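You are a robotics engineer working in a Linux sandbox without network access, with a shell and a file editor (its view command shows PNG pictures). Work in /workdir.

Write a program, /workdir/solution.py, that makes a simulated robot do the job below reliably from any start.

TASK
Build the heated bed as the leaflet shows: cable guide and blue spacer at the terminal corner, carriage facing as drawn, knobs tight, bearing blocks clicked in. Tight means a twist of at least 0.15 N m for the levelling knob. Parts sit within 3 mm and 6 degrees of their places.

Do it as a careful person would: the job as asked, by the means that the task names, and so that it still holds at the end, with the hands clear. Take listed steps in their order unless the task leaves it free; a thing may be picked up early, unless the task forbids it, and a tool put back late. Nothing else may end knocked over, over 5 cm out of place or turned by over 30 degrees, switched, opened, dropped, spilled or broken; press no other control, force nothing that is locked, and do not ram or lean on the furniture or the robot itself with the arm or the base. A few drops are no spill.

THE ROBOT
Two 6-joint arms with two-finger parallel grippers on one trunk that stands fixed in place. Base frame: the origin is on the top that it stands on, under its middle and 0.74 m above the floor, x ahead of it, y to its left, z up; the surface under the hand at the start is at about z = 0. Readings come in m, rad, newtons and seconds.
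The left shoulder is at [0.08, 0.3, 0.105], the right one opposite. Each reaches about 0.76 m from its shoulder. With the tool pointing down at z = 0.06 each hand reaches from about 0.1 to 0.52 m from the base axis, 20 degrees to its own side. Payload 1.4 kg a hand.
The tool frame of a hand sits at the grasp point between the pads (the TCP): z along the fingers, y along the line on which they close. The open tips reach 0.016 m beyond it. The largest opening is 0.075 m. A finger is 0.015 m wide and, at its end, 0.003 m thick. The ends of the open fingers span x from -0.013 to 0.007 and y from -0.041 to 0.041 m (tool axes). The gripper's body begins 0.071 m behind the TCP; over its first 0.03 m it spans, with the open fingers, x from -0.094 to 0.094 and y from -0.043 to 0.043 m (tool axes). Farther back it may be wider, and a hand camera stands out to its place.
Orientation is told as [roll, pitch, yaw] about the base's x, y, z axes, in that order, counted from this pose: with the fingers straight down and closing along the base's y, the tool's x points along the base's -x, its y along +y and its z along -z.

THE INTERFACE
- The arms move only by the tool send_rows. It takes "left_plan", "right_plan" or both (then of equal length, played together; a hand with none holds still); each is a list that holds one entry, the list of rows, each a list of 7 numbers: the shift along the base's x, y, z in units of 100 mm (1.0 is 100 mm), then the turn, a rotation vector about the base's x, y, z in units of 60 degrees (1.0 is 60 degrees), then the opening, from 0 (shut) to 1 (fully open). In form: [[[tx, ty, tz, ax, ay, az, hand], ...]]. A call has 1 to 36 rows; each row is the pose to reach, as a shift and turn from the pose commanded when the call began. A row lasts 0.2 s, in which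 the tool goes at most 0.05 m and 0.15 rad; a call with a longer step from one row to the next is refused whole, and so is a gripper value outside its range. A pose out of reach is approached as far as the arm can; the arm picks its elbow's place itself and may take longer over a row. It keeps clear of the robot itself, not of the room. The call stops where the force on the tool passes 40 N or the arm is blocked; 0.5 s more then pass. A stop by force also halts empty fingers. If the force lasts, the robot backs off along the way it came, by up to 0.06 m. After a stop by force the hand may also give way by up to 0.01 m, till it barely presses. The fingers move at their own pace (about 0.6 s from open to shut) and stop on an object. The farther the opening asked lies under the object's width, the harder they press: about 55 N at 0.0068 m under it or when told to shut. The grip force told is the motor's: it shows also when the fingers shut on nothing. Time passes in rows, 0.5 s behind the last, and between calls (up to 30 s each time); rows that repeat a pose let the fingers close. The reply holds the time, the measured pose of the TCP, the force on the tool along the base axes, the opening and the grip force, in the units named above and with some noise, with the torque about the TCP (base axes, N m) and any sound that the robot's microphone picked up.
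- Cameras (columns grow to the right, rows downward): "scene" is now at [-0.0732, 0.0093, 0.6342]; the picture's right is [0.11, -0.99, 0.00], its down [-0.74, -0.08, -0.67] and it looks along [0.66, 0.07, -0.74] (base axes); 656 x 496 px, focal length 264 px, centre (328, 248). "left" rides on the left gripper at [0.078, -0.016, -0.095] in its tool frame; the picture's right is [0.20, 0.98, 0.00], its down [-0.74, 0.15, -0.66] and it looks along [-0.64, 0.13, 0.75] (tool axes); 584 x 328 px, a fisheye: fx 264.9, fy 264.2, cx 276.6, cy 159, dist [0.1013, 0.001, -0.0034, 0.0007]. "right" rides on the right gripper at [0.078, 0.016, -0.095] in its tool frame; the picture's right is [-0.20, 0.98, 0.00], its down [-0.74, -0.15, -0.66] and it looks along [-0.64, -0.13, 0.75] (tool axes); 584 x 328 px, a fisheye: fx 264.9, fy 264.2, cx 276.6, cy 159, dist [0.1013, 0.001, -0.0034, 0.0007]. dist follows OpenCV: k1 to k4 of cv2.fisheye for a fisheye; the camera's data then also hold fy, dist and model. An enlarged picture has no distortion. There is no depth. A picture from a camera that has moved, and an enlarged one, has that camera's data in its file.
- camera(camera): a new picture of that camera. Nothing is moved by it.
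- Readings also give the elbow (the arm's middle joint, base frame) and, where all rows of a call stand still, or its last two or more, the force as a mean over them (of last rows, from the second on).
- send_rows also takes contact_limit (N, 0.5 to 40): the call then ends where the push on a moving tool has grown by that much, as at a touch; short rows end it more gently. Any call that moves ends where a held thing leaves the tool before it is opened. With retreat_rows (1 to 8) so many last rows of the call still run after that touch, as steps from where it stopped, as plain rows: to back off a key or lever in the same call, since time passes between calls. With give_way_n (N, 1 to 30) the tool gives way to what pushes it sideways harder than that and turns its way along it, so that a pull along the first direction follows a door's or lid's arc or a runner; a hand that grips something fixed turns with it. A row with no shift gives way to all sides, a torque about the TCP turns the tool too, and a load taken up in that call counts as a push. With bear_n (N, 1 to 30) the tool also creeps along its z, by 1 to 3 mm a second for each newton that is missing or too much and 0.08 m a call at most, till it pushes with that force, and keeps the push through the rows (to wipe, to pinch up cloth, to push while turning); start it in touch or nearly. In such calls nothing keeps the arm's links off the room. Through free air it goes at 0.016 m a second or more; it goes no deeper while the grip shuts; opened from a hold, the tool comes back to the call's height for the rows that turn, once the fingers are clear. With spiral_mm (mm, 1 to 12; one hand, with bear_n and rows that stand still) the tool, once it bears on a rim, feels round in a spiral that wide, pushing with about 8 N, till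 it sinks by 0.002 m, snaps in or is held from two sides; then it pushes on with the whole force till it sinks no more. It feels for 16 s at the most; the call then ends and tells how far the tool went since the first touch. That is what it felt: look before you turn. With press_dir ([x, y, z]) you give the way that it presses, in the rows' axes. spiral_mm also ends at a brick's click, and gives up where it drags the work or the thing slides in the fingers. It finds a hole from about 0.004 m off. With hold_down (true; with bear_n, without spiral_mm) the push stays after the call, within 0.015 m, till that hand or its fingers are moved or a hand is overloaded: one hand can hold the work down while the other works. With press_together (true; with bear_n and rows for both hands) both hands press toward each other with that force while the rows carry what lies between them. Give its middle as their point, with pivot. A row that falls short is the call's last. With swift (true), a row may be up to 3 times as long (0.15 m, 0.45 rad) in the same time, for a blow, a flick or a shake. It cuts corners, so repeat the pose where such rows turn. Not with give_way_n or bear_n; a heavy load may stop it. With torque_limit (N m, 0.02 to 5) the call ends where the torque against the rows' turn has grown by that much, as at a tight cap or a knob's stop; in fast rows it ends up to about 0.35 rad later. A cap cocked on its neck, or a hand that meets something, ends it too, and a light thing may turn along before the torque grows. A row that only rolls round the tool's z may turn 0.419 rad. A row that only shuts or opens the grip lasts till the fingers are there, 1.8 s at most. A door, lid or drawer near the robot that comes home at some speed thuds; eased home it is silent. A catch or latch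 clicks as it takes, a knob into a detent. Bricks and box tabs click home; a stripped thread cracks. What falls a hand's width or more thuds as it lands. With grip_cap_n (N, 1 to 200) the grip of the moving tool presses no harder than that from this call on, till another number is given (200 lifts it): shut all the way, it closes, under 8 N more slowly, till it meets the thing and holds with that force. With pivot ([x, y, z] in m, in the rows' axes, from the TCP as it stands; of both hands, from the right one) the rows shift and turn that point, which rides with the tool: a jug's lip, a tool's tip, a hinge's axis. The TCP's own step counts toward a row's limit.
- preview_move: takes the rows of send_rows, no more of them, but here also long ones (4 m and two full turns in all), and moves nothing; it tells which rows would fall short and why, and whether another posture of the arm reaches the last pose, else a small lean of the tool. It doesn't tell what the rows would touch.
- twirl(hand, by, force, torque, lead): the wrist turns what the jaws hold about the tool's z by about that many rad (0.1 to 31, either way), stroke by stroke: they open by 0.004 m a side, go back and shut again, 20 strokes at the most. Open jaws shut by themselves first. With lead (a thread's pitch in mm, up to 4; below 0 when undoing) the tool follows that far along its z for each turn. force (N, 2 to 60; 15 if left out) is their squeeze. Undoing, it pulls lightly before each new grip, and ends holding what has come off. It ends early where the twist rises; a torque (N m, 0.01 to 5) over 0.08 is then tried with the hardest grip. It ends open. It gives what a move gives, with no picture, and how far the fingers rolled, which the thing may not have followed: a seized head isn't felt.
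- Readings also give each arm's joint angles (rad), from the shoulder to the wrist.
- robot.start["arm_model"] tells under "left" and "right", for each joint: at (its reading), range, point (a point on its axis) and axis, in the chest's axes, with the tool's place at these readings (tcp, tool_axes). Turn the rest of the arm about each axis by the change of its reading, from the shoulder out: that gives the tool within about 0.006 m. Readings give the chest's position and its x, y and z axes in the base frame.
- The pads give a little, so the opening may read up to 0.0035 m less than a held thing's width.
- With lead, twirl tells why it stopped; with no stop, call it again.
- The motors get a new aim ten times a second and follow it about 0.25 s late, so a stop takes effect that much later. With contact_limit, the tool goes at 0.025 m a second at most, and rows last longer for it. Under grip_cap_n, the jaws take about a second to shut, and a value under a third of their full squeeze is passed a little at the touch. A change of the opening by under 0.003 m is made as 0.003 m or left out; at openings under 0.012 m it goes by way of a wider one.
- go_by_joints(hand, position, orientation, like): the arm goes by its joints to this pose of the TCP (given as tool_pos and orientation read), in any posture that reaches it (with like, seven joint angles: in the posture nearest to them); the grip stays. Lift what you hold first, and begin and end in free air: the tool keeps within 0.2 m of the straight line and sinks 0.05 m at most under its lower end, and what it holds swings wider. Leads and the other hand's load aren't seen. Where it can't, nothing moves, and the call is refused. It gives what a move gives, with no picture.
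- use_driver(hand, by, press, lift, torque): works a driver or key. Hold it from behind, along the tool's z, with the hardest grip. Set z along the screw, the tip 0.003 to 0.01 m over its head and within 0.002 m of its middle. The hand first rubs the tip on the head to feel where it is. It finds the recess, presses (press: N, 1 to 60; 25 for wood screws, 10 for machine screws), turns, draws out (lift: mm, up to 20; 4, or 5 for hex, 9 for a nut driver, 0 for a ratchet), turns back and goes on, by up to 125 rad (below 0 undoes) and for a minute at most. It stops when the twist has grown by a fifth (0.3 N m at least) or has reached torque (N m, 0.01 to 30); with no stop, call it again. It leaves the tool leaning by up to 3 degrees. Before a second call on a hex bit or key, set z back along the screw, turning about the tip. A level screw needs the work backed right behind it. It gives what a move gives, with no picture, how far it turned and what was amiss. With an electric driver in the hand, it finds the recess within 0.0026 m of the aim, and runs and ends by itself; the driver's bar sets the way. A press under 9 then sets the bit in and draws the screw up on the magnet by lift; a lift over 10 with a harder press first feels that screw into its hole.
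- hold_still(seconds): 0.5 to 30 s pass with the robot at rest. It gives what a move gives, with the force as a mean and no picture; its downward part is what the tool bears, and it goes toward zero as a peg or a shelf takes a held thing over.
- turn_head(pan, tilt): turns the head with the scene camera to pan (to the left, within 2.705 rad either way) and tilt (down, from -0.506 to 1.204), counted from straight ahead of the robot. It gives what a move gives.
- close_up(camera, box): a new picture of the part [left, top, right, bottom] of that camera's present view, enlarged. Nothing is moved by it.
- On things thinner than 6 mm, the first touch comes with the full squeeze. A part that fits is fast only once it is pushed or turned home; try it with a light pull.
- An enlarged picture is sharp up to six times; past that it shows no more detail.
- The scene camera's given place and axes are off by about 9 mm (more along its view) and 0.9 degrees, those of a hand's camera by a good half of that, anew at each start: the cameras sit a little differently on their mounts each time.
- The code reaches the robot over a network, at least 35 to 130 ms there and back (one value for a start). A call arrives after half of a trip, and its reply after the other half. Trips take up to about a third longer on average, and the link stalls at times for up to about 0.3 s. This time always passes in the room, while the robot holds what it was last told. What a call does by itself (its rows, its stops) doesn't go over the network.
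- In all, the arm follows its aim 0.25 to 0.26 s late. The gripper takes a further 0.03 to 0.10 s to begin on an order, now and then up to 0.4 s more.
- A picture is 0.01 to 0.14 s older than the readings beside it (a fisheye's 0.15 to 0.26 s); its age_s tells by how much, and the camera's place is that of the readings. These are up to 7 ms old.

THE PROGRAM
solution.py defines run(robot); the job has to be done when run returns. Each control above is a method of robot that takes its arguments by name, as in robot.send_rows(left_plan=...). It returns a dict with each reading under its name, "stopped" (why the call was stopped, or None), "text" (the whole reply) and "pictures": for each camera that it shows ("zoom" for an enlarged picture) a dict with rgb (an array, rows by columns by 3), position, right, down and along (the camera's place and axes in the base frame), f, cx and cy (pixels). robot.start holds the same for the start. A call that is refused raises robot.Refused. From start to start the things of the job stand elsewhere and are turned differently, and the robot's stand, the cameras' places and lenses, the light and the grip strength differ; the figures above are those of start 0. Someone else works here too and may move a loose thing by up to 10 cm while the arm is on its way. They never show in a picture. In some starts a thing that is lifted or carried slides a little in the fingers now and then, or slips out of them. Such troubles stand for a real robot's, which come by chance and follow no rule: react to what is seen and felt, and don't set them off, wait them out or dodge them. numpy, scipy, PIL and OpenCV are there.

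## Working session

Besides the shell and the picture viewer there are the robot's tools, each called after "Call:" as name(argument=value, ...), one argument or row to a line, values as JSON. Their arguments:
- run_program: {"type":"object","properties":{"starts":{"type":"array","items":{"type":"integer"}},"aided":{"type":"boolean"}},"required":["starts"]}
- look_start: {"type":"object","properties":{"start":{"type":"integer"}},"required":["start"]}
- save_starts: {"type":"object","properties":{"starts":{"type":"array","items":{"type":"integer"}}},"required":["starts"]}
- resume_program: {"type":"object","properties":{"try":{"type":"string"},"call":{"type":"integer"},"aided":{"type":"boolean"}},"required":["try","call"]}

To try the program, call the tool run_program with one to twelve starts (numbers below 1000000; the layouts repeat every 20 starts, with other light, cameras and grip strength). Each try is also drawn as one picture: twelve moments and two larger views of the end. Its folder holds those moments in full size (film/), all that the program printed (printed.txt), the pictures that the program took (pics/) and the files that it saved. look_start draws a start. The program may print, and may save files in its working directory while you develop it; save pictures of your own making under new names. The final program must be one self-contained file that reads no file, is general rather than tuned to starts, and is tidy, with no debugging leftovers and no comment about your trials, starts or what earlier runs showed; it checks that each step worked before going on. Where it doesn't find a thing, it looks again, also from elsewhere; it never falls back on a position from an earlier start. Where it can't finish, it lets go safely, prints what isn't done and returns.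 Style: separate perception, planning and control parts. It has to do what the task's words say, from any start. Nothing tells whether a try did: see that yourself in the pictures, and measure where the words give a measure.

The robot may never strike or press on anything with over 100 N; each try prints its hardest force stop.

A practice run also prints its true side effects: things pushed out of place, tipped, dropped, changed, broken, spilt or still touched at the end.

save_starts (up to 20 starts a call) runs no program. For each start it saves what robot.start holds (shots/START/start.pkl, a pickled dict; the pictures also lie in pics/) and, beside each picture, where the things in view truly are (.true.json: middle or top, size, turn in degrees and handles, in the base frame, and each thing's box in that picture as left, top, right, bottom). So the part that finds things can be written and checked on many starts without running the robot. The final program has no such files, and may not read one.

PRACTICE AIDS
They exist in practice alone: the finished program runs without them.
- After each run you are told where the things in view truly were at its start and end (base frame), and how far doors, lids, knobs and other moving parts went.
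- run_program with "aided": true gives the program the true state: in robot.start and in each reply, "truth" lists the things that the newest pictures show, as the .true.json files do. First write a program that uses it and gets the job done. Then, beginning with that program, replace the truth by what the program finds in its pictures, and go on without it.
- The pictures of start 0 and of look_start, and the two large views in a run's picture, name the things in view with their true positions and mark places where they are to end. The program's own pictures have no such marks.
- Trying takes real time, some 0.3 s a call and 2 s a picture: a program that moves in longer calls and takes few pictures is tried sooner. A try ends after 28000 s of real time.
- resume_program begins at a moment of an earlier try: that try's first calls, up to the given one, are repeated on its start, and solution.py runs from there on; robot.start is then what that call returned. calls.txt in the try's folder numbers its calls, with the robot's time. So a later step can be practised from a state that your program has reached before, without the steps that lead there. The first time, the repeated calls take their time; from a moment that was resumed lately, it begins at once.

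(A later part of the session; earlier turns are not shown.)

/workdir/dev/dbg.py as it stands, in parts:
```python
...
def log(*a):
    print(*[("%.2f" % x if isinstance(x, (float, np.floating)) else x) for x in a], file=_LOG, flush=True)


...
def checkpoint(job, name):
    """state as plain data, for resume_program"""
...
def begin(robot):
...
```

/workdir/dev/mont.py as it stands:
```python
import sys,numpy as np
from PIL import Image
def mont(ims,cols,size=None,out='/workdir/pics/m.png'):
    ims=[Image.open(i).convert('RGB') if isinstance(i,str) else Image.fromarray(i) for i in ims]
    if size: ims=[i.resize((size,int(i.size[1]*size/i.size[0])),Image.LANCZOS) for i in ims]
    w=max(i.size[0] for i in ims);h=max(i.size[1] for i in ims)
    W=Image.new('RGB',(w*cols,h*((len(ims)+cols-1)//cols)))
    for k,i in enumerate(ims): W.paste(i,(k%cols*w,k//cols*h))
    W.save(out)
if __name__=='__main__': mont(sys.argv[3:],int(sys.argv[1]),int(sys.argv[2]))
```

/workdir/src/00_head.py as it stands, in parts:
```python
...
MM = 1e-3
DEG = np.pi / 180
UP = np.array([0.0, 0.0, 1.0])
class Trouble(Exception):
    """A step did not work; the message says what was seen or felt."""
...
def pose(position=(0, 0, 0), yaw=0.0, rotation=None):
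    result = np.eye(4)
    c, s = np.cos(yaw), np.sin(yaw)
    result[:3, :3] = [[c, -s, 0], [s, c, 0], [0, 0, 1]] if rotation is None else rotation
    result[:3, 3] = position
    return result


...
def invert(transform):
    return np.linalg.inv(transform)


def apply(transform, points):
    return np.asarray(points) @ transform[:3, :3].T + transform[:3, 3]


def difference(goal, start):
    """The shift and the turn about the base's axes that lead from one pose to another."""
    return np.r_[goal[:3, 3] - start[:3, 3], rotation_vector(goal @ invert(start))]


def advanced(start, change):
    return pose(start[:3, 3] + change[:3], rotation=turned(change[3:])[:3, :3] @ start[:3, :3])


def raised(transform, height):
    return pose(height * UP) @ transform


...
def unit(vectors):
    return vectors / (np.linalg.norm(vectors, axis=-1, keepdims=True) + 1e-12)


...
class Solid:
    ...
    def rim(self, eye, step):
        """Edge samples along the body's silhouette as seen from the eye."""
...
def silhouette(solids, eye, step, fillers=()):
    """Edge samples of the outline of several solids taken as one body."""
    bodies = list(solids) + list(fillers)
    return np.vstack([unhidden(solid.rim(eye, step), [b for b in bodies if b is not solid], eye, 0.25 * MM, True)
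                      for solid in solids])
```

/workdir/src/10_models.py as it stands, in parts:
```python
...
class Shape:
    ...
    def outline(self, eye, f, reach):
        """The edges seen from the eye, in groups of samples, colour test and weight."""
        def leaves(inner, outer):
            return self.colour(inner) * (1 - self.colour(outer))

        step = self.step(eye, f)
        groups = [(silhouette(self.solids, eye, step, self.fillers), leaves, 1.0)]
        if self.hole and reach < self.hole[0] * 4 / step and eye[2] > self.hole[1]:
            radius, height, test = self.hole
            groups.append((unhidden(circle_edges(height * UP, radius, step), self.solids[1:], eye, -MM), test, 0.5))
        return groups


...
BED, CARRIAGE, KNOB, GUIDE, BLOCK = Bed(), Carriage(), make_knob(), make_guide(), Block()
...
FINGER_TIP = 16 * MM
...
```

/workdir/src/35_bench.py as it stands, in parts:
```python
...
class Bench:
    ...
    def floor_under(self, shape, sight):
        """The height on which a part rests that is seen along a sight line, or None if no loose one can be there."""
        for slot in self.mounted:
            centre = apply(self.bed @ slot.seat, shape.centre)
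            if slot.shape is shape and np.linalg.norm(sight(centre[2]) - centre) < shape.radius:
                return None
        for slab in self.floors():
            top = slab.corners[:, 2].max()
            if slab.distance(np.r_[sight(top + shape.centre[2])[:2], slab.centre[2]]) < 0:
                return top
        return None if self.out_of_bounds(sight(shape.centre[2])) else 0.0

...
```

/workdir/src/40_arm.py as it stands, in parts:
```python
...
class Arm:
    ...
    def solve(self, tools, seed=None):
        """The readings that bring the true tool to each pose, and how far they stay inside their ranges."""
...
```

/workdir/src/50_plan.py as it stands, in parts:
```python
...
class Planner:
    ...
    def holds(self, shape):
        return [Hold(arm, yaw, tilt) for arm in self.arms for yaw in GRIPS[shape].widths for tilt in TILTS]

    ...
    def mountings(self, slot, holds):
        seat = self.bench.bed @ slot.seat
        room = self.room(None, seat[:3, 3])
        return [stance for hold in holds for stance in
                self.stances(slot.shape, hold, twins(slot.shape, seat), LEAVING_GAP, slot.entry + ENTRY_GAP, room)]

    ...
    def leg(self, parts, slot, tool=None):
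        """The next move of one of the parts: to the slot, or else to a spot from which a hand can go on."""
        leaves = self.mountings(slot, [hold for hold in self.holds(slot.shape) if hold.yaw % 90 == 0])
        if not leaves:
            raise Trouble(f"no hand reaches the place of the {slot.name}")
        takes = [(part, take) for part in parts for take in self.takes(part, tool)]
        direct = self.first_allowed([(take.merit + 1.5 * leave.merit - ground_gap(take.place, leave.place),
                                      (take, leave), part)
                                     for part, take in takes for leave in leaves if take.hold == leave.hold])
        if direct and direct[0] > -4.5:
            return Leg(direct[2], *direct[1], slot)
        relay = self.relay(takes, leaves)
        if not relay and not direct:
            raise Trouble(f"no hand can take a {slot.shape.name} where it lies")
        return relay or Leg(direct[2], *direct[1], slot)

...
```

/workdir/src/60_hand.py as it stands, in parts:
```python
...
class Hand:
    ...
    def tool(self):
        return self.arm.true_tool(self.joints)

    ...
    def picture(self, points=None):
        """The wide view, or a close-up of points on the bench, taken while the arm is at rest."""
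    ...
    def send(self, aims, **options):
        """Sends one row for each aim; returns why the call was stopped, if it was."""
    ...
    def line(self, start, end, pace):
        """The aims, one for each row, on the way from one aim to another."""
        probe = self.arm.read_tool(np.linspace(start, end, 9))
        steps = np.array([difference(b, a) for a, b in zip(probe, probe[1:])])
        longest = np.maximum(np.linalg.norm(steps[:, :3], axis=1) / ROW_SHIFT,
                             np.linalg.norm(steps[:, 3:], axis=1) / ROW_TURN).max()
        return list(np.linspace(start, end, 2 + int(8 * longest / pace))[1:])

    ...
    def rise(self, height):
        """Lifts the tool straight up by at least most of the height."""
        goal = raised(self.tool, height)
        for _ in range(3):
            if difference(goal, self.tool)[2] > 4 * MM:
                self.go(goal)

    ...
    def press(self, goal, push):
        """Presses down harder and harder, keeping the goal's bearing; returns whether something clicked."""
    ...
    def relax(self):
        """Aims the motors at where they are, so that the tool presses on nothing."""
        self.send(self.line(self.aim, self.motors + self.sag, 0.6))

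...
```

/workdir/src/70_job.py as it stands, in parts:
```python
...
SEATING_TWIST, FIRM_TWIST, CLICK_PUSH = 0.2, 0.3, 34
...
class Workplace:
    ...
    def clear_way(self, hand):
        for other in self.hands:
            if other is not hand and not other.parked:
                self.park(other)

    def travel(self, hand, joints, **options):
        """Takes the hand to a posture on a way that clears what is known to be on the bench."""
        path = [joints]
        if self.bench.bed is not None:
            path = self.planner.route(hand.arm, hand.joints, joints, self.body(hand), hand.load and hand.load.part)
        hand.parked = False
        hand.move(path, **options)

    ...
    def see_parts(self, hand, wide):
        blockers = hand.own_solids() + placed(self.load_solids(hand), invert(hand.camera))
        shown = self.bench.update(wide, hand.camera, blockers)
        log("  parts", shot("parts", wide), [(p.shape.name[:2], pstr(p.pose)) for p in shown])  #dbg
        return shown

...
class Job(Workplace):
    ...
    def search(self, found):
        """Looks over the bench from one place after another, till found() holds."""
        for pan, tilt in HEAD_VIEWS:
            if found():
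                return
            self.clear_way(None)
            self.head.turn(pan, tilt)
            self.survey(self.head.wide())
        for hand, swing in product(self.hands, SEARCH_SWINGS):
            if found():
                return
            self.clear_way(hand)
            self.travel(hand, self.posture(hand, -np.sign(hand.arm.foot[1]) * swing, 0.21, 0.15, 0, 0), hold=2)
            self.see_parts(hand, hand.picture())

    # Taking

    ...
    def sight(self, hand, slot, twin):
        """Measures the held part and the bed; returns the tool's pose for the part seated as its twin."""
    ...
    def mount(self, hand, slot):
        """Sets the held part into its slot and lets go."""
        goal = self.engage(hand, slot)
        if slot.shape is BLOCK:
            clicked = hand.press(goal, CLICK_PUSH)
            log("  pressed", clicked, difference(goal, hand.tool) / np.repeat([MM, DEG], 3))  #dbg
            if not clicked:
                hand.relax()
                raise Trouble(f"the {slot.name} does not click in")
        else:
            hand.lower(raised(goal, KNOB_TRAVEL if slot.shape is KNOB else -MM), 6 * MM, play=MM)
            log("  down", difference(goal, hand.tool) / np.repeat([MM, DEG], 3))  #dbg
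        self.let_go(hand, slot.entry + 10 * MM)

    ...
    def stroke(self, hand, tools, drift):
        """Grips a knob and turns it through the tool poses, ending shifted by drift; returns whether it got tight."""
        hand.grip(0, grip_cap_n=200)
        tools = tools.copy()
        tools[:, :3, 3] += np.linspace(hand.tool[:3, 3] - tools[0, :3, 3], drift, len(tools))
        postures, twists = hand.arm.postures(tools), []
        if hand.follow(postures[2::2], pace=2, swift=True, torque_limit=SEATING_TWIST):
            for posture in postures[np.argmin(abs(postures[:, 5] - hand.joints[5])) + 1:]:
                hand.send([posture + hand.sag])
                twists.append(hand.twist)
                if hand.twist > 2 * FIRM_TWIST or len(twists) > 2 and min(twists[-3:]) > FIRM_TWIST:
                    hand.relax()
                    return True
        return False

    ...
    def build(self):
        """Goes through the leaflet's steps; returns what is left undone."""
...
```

View /workdir/pics/m.png

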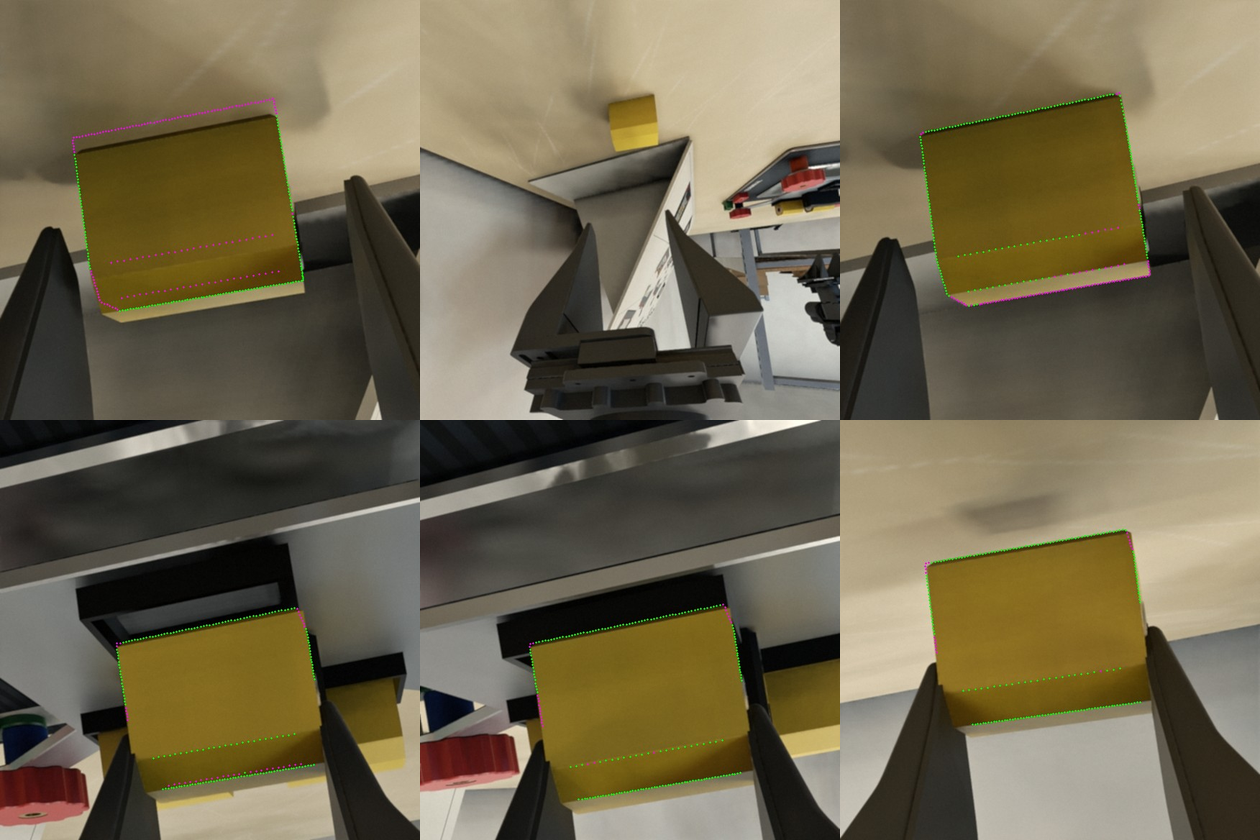

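```bash
cd /workdir && sed -n '298,372p' runs/039_start0/log.txt | sed -e 's/  */ /g' | cut -c1-170
```

```text
CHECKPOINT held knob 3 calls 627 time 673.50 real 500
 .628 t676.1 r n7 lag[ 0.7 0.7 -1.1 1.6 1. 1. ] at[244.2 -11.2 86. ] y51.7 F[-2. -3.6 -2.3] w38.1/26 Tz0.06 
 .629 t677.1 r n2 lag[ 0.6 0.8 -0.3 0.7 0.8 0.8] at[243.8 -11.2 64.5] y51.6 F[-0.4 0. 1.1] w38.1/26 Tz0.06 
 fit knob ['d107'] [244.6 -10.0 45.5 | 51.7 0.3] -> [244.0 -10.2 46.3 | 59.1 3.4] 1.00 212 [0.07 0.03 0.07]
 in tool [0.7 -0.0 18.7 | 179.9 171.4] -> [1.1 0.4 17.8 | 172.4 174.5] [-0.54 0.38 0.82 -0.16 -3.16 7.38]
 fit heated bed ['d108'] [340.6 62.5 0.0 | -98.2 0.0] -> [340.8 63.5 -0.3 | -98.3 0.1] 1.00 180 [0.32 0.7 1.92]
 fit heated bed ['d109', 'd110'] [340.8 63.5 -0.3 | -98.3 0.1] -> [340.0 63.3 1.8 | -98.2 0.8] 0.95 326 [0.07 0.11 0.32]
 .633 t678.8 r n3 lag[ 0.5 1.1 -1.6 1.6 0.7 1.1] at[244.9 -13.5 58. ] y44.1 F[-2.8 -3.6 -0.8] w38.1/26 Tz0.05 
 fit knob ['d111'] [244.9 -12.9 39.9 | 51.6 0.7] -> [245.1 -12.7 39.7 | 51.8 1.2] 0.97 214 [0.06 0.03 0.06]
 in tool [1.1 0.4 17.8 | 172.4 174.5] -> [0.8 0.4 18.1 | 172.2 175.0] [ 0.3 0.02 -0.26 0.23 -0.51 0.2 ]
 fit heated bed ['d112'] [340.0 63.3 0.0 | -98.2 0.0] -> [340.7 64.6 0.1 | -98.2 0.2] 0.99 184 [0.15 0.15 0.29]
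 fit heated bed ['d113', 'd114'] [340.7 64.6 0.1 | -98.2 0.2] -> [340.5 64.2 0.8 | -98.2 0.5] 0.91 290 [0.06 0.09 0.17]
 .637 t680.2 r n1 lag[ 1. 0.8 -0.9 1.2 0.9 1.1] at[245.9 -10.1 55.5] y43.7 F[-1.1 -3.5 -0.9] w38.1/26 Tz0.07 
 .638 t681.0 r n1 lag[ 1. -0.5 -0.3 0.4 0.9 1.1] at[244.7 -9.6 55.7] y43.9 F[ 1.6 0.6 -0.8] w38.1/26 Tz0.02 
 .639 t681.7 r n1 lag[ 0.8 -0.5 -0.3 0.3 -0.1 1. ] at[243.1 -8.6 55.7] y44.0 F[ 2.6 2.2 -0.6] w38.1/25 Tz0.01 
 .640 t682.5 r n1 lag[ 0.1 -0.6 -0.2 0.2 -0.1 0.3] at[243.4 -8.5 55.4] y44.1 F[1.2 2.6 0.2] w38.1/26 Tz-0.02 
 centred True [ 0.31 -0.19 -12.43]
 .641 t683.4 r n1 lag[ 0. -0.6 0.1 -0.1 -0.1 0.3] at[243.3 -8.7 55. ] y44.1 F[0.3 1.8 0.5] w38.1/26 Tz0.01 
 .642 t684.1 r n1 lag[ 0.5 -0.6 0.4 -0.2 0.2 0.5] at[246. -9.2 54.9] y43.8 F[3.4 6.7 1.3] w38.1/26 Tz-0.05 
 .643 t684.9 r n1 lag[ 0.9 -0.6 0.1 0.2 1. 1.1] at[246. -9.5 52.6] y43.8 F[2.9 3.4 3.5] w38.1/26 Tz0.01 
 .644 t685.7 r n1 lag[0.9 0.9 0.2 0.1 0.5 1.1] at[245.6 -9.6 52.5] y43.9 F[ 0.8 -0.8 4.2] w38.1/26 Tz0.04 
 .645 t686.5 r n1 lag[ 1. 1. 0.3 -0.1 -0.5 1.1] at[245.3 -9.6 52.2] y43.9 F[ 1.9 -0.2 5.3] w38.1/26 Tz0.00 
 .646 t687.2 r n1 lag[ 1. 1.2 0.4 -0.2 -0.6 1.1] at[245.1 -9.8 52.3] y43.9 F[2.9 2.2 6.8] w38.1/26 Tz0.04 
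 STALL [-1.49 1.05 -9.33]
 .647 t688.0 r n1 lag[ 0.3 -0.6 -1.4 1. -0.1 0.6] at[244.2 -13.2 62.5] y44.0 F[ 1. 3.1 -1.3] w38.1/26 Tz0.02 
 .648 t689.0 r n2 lag[ 0.8 0.8 -0.4 0.4 -0. 0.8] at[246. -8.7 56.7] y43.7 F[2. 3.2 1.6] w38.1/26 Tz-0.03 
 fit knob ['d115'] [246.0 -8.1 38.4 | 51.4 0.7] -> [245.9 -8.3 38.5 | 51.3 0.4] 1.00 214 [0.07 0.03 0.07]
 in tool [0.8 0.4 18.1 | 172.2 175.0] -> [1.1 0.3 17.9 | 172.4 174.7] [-0.23 -0.04 0.12 -0.08 0.37 -0.14]
 fit heated bed ['d116'] [340.5 64.2 0.0 | -98.2 0.0] -> [340.2 62.7 -1.0 | -98.2 0.1] 0.98 192 [0.13 0.14 0.24]
 fit heated bed ['d117', 'd118'] [340.2 62.7 -1.0 | -98.2 0.1] -> [339.9 62.5 -0.7 | -98.3 0.7] 0.93 303 [0.05 0.07 0.13]
 .652 t690.3 r n1 lag[ 0.8 1.2 -1.4 1.1 -0.1 0.4] at[243.5 -10.9 58.2] y44.1 F[-4.3 -7.3 -2.3] w38.1/26 Tz-0.07 
 .653 t691.2 r n1 lag[ 0.8 0.9 -0.2 0.2 -0.1 1. ] at[244.4 -8.8 55.8] y44.2 F[ 0.5 -1.3 2.6] w38.1/26 Tz0.03 
 .654 t692.0 r n1 lag[ 0.8 -0.3 -0.3 1.4 -0.2 1.1] at[243.7 -9.8 56.1] y44.2 F[2.8 3.1 0.4] w38.1/26 Tz0.01 
 centred True [ 0.05 0.15 -12.45]
 .655 t692.8 r n1 lag[ 0.7 0.7 -0.1 0.1 -0.1 0.7] at[243.6 -9. 55.5] y43.9 F[-0.4 -2.3 1.4] w38.1/26 Tz0.04 
 .656 t693.5 r n1 lag[ 0.2 0.7 0. 0.1 -0.1 0.2] at[244.2 -9.6 54.4] y43.9 F[0.1 0.9 2. ] w38.1/27 Tz-0.04 
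 .657 t694.3 r n1 lag[ 0.6 0.7 -0.2 0.3 0.6 0.4] at[244.7 -10.3 52.5] y44.1 F[3.2 2.4 3.6] w38.1/26 Tz-0.04 
 .658 t695.1 r n1 lag[ 0.7 0.8 0. -0.1 -0.2 1.1] at[244.8 -10.2 52.5] y44.1 F[0.5 0.1 3.5] w38.1/26 Tz0.04 
 .659 t695.8 r n1 lag[ 0.7 0.9 0.2 -0.3 -0.3 1.2] at[244.7 -10.2 52.4] y44.1 F[-0.6 -1. 3.6] w38.1/26 Tz0.07 
 .660 t696.6 r n1 lag[ 0.8 1. 0.2 -0.3 -0.4 1.2] at[244.2 -10.5 52.1] y44.1 F[ 0.5 -0.8 4.5] w38.1/26 Tz0.04 
 .661 t697.4 r n1 lag[ 0.8 1.2 0.3 -0.5 -0.5 1.2] at[244.1 -10.3 52. ] y44.1 F[2.8 2.7 7. ] w38.1/26 Tz0.07 
 STALL [-0.4 0.67 -8.32]
 .662 t698.1 r n1 lag[ 0.2 -0.9 -1.6 1.3 -0.2 0.4] at[243.6 -12.4 60.1] y44.1 F[-0.4 0.6 -3.7] w38.1/26 Tz0.00 
 .663 t699.1 r n2 lag[ 0.6 -0.6 -0.3 0.3 0.1 0.8] at[244.8 -8.2 59.2] y43.9 F[3.8 3.6 0.9] w38.1/26 Tz0.04 
 fit knob ['d119'] [244.3 -8.0 40.9 | 51.5 0.4] -> [244.2 -8.1 41.2 | 51.6 0.4] 0.99 206 [0.07 0.03 0.07]
 in tool [1.1 0.3 17.9 | 172.4 174.7] -> [1.2 0.4 17.7 | 172.2 174.6] [-0.2 0.04 0.25 -0.09 0.13 0.13]
 fit heated bed ['d120'] [339.9 62.5 0.0 | -98.3 0.0] -> [340.6 63.4 0.2 | -98.2 0.2] 0.99 183 [0.13 0.15 0.29]
 fit heated bed ['d121', 'd122'] [340.6 63.4 0.2 | -98.2 0.2] -> [340.1 63.1 1.5 | -98.1 0.6] 0.93 313 [0.05 0.13 0.27]
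 .667 t700.5 r n1 lag[ 0.7 -0.6 -0.3 0.4 0.8 0.3] at[244.4 -9.8 54.9] y44.0 F[ 0.5 -0.5 -1. ] w38.1/26 Tz-0.04 
 .668 t701.2 r n1 lag[ 0.8 -0.5 -0.5 1.3 0.8 0.4] at[243.5 -11.3 55.5] y44.2 F[2.2 3.1 0.3] w38.1/26 Tz-0.07 
 .669 t702.0 r n1 lag[ 0.8 0.7 -1. 0.9 0.7 0.8] at[243.4 -11.5 56.5] y44.0 F[-2.2 -1.4 -0.3] w38.1/26 Tz-0.01 
 .670 t702.8 r n1 lag[ 0.9 0.7 -0.7 0.7 0.2 0.2] at[243.4 -9.9 53.8] y44.0 F[2.9 3.4 1. ] w38.1/26 Tz-0.06 
 .671 t703.8 r n1 lag[ 0.8 0.7 -1.6 1.5 0.7 0.2] at[243.2 -11.4 53. ] y44.0 F[-3.4 -5.6 -1.3] w38.1/26 Tz-0.08 
 .672 t704.5 r n1 lag[ 0.8 0.7 -1.4 1.4 0. 0.3] at[243.3 -10.5 54.7] y44.1 F[-2.9 -3.7 -1.8] w38.1/26 Tz0.02 
 centred True [ -0.24 -0.2 -11.54]
 .673 t705.3 r n1 lag[ 0.9 0.8 -0.3 0.5 0.7 1. ] at[244.2 -10. 54.3] y44.1 F[2.3 2.7 1.6] w38.1/26 Tz0.03 
 .674 t706.1 r n1 lag[ 0.8 0.8 -0.6 0.6 -0.1 1.1] at[243.2 -10.5 52. ] y44.2 F[ 0.4 -0.8 2.3] w38.1/26 Tz0.01 
 .675 t706.8 r n1 lag[ 0.8 0.9 -0.3 0.3 -0.1 1.1] at[243.4 -10.1 51.5] y44.2 F[-0.6 -1.3 1.1] w38.1/27 Tz0.02 
 .676 t707.6 r n1 lag[ 0.7 1. -0.4 0.6 -0.2 1. ] at[243.2 -9.4 50.3] y44.3 F[0.7 0.1 1.7] w38.1/26 Tz0.05 
 .677 t708.4 r n1 lag[ 0.1 0.9 -0.4 1.7 -0.1 0.8] at[243.5 -9.6 48.7] y44.0 F[0.9 2.2 2.4] w38.1/26 Tz0.03 
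 .678 t709.1 r n1 lag[ 0.1 1.1 -1.4 1.7 -0.1 0. ] at[243.5 -9.6 48.7] y44.0 F[-3.7 -3. -0.1] w38.1/26 Tz0.00 
 .679 t709.9 r n1 lag[ 0.1 1.2 -1.4 1.7 -0.1 -0.1] at[243.5 -9.5 48.7] y44.0 F[-3.5 -2.4 -0.3] w38.1/26 Tz0.02 
 .680 t710.7 r n1 lag[ 0.1 1.4 -1.5 1.8 -0.2 -0.1] at[243.6 -9.4 48.5] y44.0 F[-2.5 -1.1 1.4] w38.1/26 Tz-0.03 
 .681 t711.5 r n1 lag[ 0.1 1.3 -1.2 1.4 -0.1 -0.1] at[244. -8.8 48.5] y44.0 F[-4.2 -2.8 1.7] w38.1/26 Tz-0.06 
 .682 t712.2 r n1 lag[ 0.1 1.4 -0.5 0.2 -0.1 -0.2] at[243.9 -8.8 48.4] y44.0 F[-3.6 -2.7 2.5] w38.1/26 Tz-0.05 
 down [-0.17 -1.17 -5.16 -0.13 0.07 0.12]
 .683 t713.0 r n1 lag[ 0.4 0.2 -0.9 0.8 0.4 0.6] at[244.2 -8.7 48.9] y44.0 F[0.8 3.7 0.4] w38.1/26 Tz-0.06 
 .684 t714.0 r n1 lag[ 0.4 0.2 -0.9 0.8 0.4 0.6] at[244. -9. 49.] y44.0 F[-2. -1.7 -1.3] w46.1/0 Tz-0.01 
 .685 t714.7 r n1 lag[ 0.6 -0.7 -1.5 1.5 0.5 0.5] at[246. -10.6 67.1] y43.7 F[ 1.7 1.6 -2.6] w46.1/0 Tz-0.03 
 fit heated bed ['d123'] [340.1 63.1 0.0 | -98.1 0.0] -> [341.2 63.5 0.9 | -98.4 0.4] 1.00 177 [0.15 0.16 0.34]
 fit heated bed ['d124', 'd125'] [341.2 63.5 0.9 | -98.4 0.4] -> [341.1 63.3 1.5 | -98.4 0.9] 0.97 315 [0.06 0.09 0.15]
 fit knob ['d126'] [244.2 -8.6 26.8 | -98.4 0.9] -> [243.5 -9.2 31.8 | -97.8 1.2] 0.99 230 [0.05 0.05 0.07]
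 fit knob ['d127'] [244.2 -8.6 26.8 | -88.4 0.9] -> [243.5 -9.2 31.8 | -97.8 1.2] 0.99 230 [0.05 0.05 0.07]
 fit knob ['d128'] [244.2 -8.6 26.8 | -78.4 0.9] -> [243.5 -9.2 31.8 | -67.9 1.2] 0.99 234 [0.03 0.07 0.07]
 seat knob 3 [ 0.6 -0.55 7.3 -1.93 -1.03 30.55] 0.99
```

```bash
cd /workdir && cat dev/lib.py && python3 - <<'E'
import sys; sys.path.insert(0,'dev')
E
python3 dev/mont.py 2 640 runs/039_start0/d121* runs/039_start0/d122* runs/039_start0/d124* runs/039_start0/d125*
```

```text
import sys,glob,pickle,json,time
sys.path.insert(0,'/workdir/dev')
from mont import mont
for _f in sorted(glob.glob('/workdir/src/*.py')): exec(compile(open(_f).read(),_f,'exec'))
np.set_printoptions(precision=2,suppress=True,linewidth=170)
def startof(s): return pickle.load(open(f'/workdir/shots/{s}/start.pkl','rb'))
def truthof(s): return json.load(open(f'/workdir/shots/{s}/pics/000_scene.true.json'))['things']
def readtool(rd,h): return pose(rd[h+'_tool_pos'],rotation=Rotation.from_euler('xyz',rd[h+'_orientation']).as_matrix()@FINGERS_DOWN)
def armof(st,h): return Arm(st['arm_model'][h],np.array(st['chest position']),invert(readtool(st,h))@camera_pose(st['pictures'][h]))
def overlay(pic,T,outline,blockers=(),reach=3,im=None):
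    im=pic.rgb.clip(0,255).astype('u1').copy() if im is None else im
    m=match_edges(pic,T,outline,list(blockers),reach)
    for r in m:
        u=pic.pixels(apply(T,r[:3]));e=abs((u-r[3:5])@r[5:7])
        cv2.circle(im,tuple(u.round().astype(int)),1,(0,255,0) if r[7]>0 and e<1.2 else (255,0,255),-1)
    return im

SHAPES={s.name:s for s in (BED,CARRIAGE)+SMALL_SHAPES}
def pstr(T): return "[%.1f %.1f %.1f | %.1f %.1f]" % (*(T[:3, 3] / MM), yaw_of(T) / DEG, lean_of(T) / DEG)
def fits_of(run,shape=None,tags=None):
    """recorded fits of a run, ready to be replayed"""
    from PIL import Image
    d=glob.glob('/workdir/runs/%s*'%run)[0];index=[(j,json.load(open(j))) for j in sorted(glob.glob(d+'/pics/*zoom.json'))]
    keys=np.array([[m['f'],m['cx'],m['cy'],*m['position']] for j,m in index]);f=open(d+'/fits.pkl','rb')
    while True:
        try: r=pickle.load(f)
        except EOFError: return
        if shape and r['shape']!=shape or tags and r['tag'] not in tags: continue
        ks=[np.argmin(abs(keys-p).sum(1)) for p in r['pics']]
        r['pictures']=[Picture(dict(index[k][1],rgb=np.array(Image.open(index[k][0][:-4]+'png').convert('RGB'))),r['gains']) for k in ks]
        r['blockers']=[Solid(c) for c in r['blockers']];r['shape']=SHAPES[r['shape']]
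        yield r
def refit(r,**kw):
    r=dict(r,**kw);return fit_pose(r['pictures'],r['guess'],r['shape'].outline,r['blockers'],r['leeway'],r['reaches'])
```

View /workdir/pics/m.png

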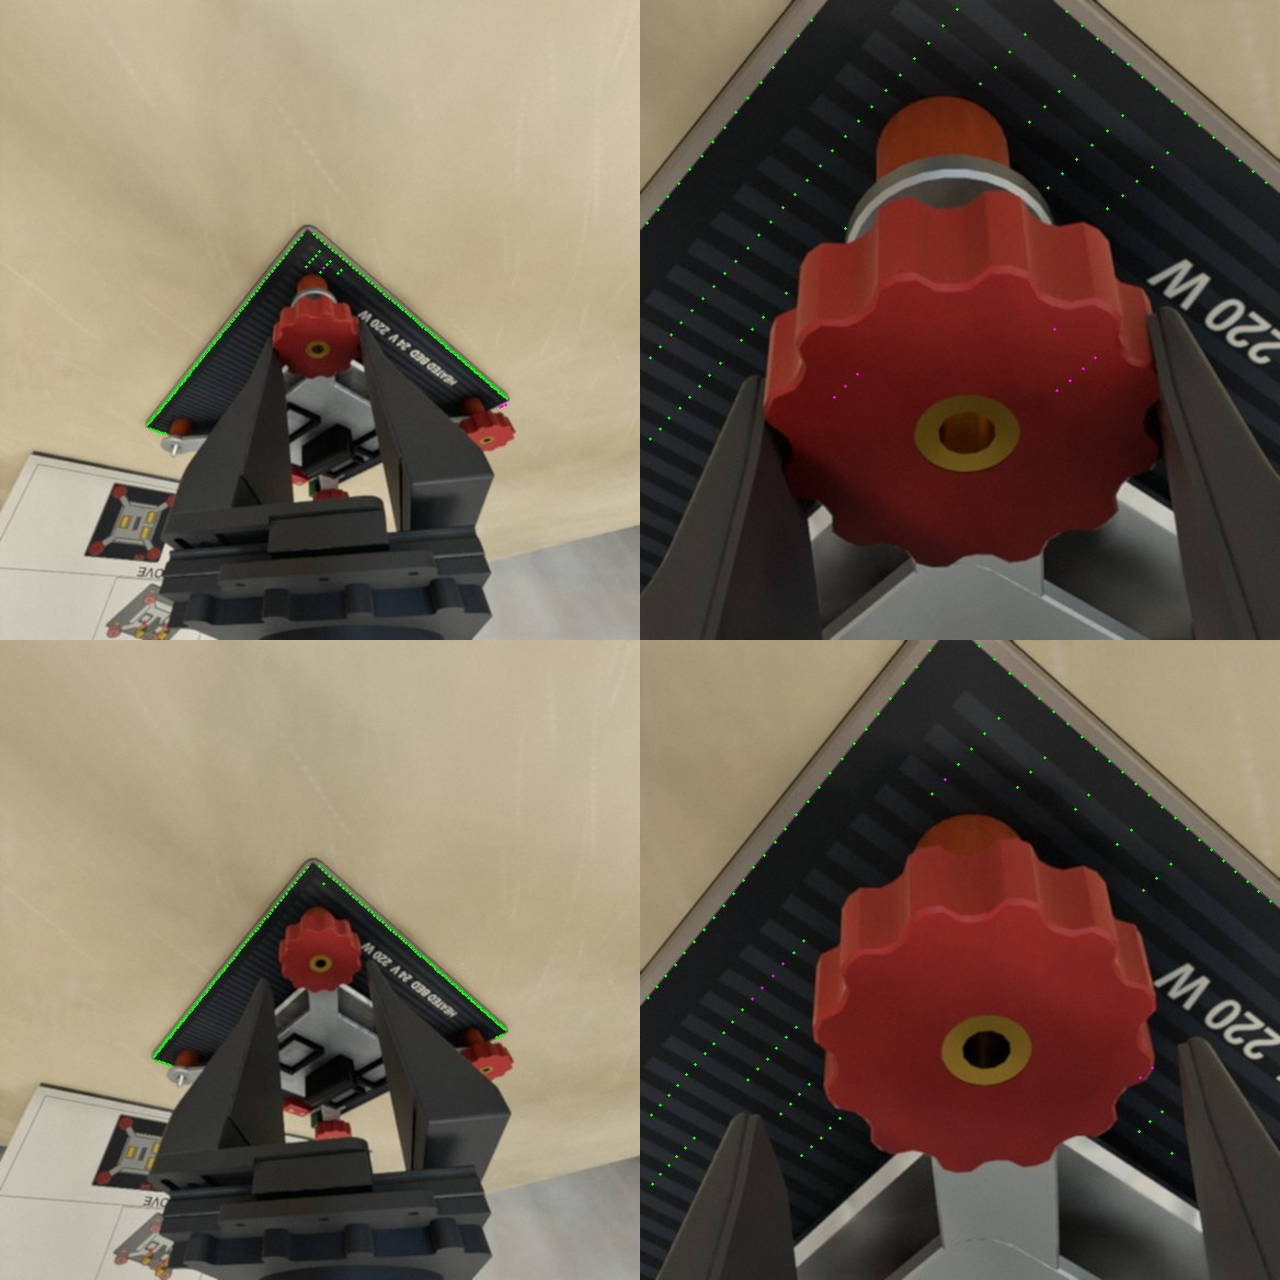

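```bash
cd /workdir && python3 - <<'E'
def sub(p,a,b):
    s=open(p).read(); assert s.count(a)==1,(p,a,s.count(a)); open(p,'w').write(s.replace(a,b))
J='src/70_job.py'
sub(J,"                hand.send([posture + hand.sag])\n","                hand.send(hand.line(hand.aim, posture + hand.sag, 1.0))\n")
sub('src/60_hand.py','''        """Lifts the tool straight up by at least most of the height."""
        goal = raised(self.tool, height)
        for _ in range(3):
''','''        """Lifts the fingertips straight up by most of the height; far out, the tool leans outward for it."""
        axis, tips = np.cross(unit((self.tool[:3, 3] - self.arm.foot) * [1, 1, 0]), UP), pose(FINGER_TIP * UP)
        goals = np.array([advanced(self.tool @ tips, np.r_[height * UP, lean * DEG * axis]) @ invert(tips)
                          for lean in (0, 2, 4, 7, 10, 15, 20, -5, -10)])
        goal = goals[np.argmax(self.arm.solve(goals, self.joints)[1] > 0.01)]
        for _ in range(3):
''')
sub('src/10_models.py','''        groups = [(silhouette(self.solids, eye, step, self.fillers), leaves, 1.0)]
''','''        rim = silhouette(self.solids, eye, step, self.fillers)
        # Seen at a grazing angle, a top face may shine too pale for its colour to be told.
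        grazing = eye[2] - self.height < 0.4 * np.linalg.norm(eye[:2])
        groups = [(rim[rim[:, 2] < self.height - MM] if grazing else rim, leaves, 1.0)]
''')
sub('src/35_bench.py','''        for slot in self.mounted:
            centre = apply(self.bed @ slot.seat, shape.centre)
            if slot.shape is shape and np.linalg.norm(sight(centre[2]) - centre) < shape.radius:
                return None
''','''        along = unit(sight(0.0) - sight(MM))
        for slot in self.mounted:
            aside = np.cross(apply(self.bed @ slot.seat, shape.centre) - sight(0.0), along)
            if slot.shape is shape and np.linalg.norm(aside) < shape.radius:
                return None
''')
sub('src/50_plan.py','''        leaves = self.mountings(slot, [hold for hold in self.holds(slot.shape) if hold.yaw % 90 == 0])
''','''        square = [hold for hold in self.holds(slot.shape) if hold.yaw % 90 == 0]
        leaves = self.mountings(slot, [hold for hold in square if hold.tilt < 30 * DEG]) or self.mountings(slot, square)
''')
sub(J,'''        if slot.shape is BLOCK:
            clicked = hand.press(goal, CLICK_PUSH)
            log("  pressed", clicked, difference(goal, hand.tool) / np.repeat([MM, DEG], 3))  #dbg
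            if not clicked:
                hand.relax()
                raise Trouble(f"the {slot.name} does not click in")
''','''        if slot.shape is BLOCK:
            clicked = hand.press(goal, CLICK_PUSH)
            log("  pressed", clicked, difference(goal, hand.tool) / np.repeat([MM, DEG], 3))  #dbg
            if not clicked:
                hand.relax()
                raise Trouble(f"the {slot.name} does not click in")
''')
sub(J,'''            self.see_parts(hand, hand.picture())

    def fill''','''            if self.bench.bed is not None:
                self.see_parts(hand, hand.picture())

    def fill''')
E
cat > dev/x16.py <<'E'


def run(robot):
    job = begin(robot)
    try:
        print("undone", job.build())
        job.clear_way(None)
        checkpoint(job, "end")
    except Exception:
        log(traceback.format_exc())
        print("failed")
E
python3 dev/build.py dev/x16.py; cat dev/t16.py
```

```text
2185 lines
from t14 import *
NAME['bed carriage']=CARRIAGE
def benchof(s):
    T=truthof(s);b=Bench()
    for t in T:
        if t['name']=='heated bed': b.bed=tp(t)
        elif t['name']=='leaflet': b.leaflet=tp(t)@pose(yaw=90*DEG)@pose([-.0965,0,0])
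        else: b.loose.append(Part(NAME[t['name']],tp(t)@pose([0,-.0085*(t['name']=='cable guide'),0])))
    return b
if __name__=='__main__':
  for s in map(int,sys.argv[1:]):
    st=startof(s);b=benchof(s);arms=[armof(st,h) for h in('right','left')];P=Planner(b,arms,lambda a,j:True);out=[];t0=time.time()
    for step in make_slots():
        for slot in sorted(step,key=lambda sl:-ground_gap(b.bed@sl.seat,pose(arms[0].foot))):
            for k in range(4):
                if not b.parts(slot.shape): out.append('none');break
                try: leg=P.leg(b.parts(slot.shape),slot)
                except Trouble as e: out.append('!!'+str(e));break
                A=leg.take.hold.arm
                out.append('%s%s:%s%.0f(%.1f,%.1f)'%('' if leg.slot else '>',slot.name[:2],'RL'[arms.index(A)],leg.take.hold.tilt/DEG,leg.take.merit,leg.leave.merit))
                load=placed(slot.shape.rough,invert(grasp_offset(slot.shape,leg.take.hold)))
                q=A.solve([raised(leg.take.tool,.02),raised(leg.leave.tool,(slot.entry if leg.slot else 0)+.012)])[0]
                try: path=P.route(A,q[0],q[1],loaded_body(.02,slot.shape,invert(grasp_offset(slot.shape,leg.take.hold))),leg.part);out[-1]+='p%d'%len(path)
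                except Trouble as e: out[-1]+='!!route'
                if leg.slot: b.loose.remove(leg.part);b.mounted.append(slot);break
                leg.part.pose=leg.leave.place
    print(s,'%.0fs'%(time.time()-t0),*out,flush=True)
```

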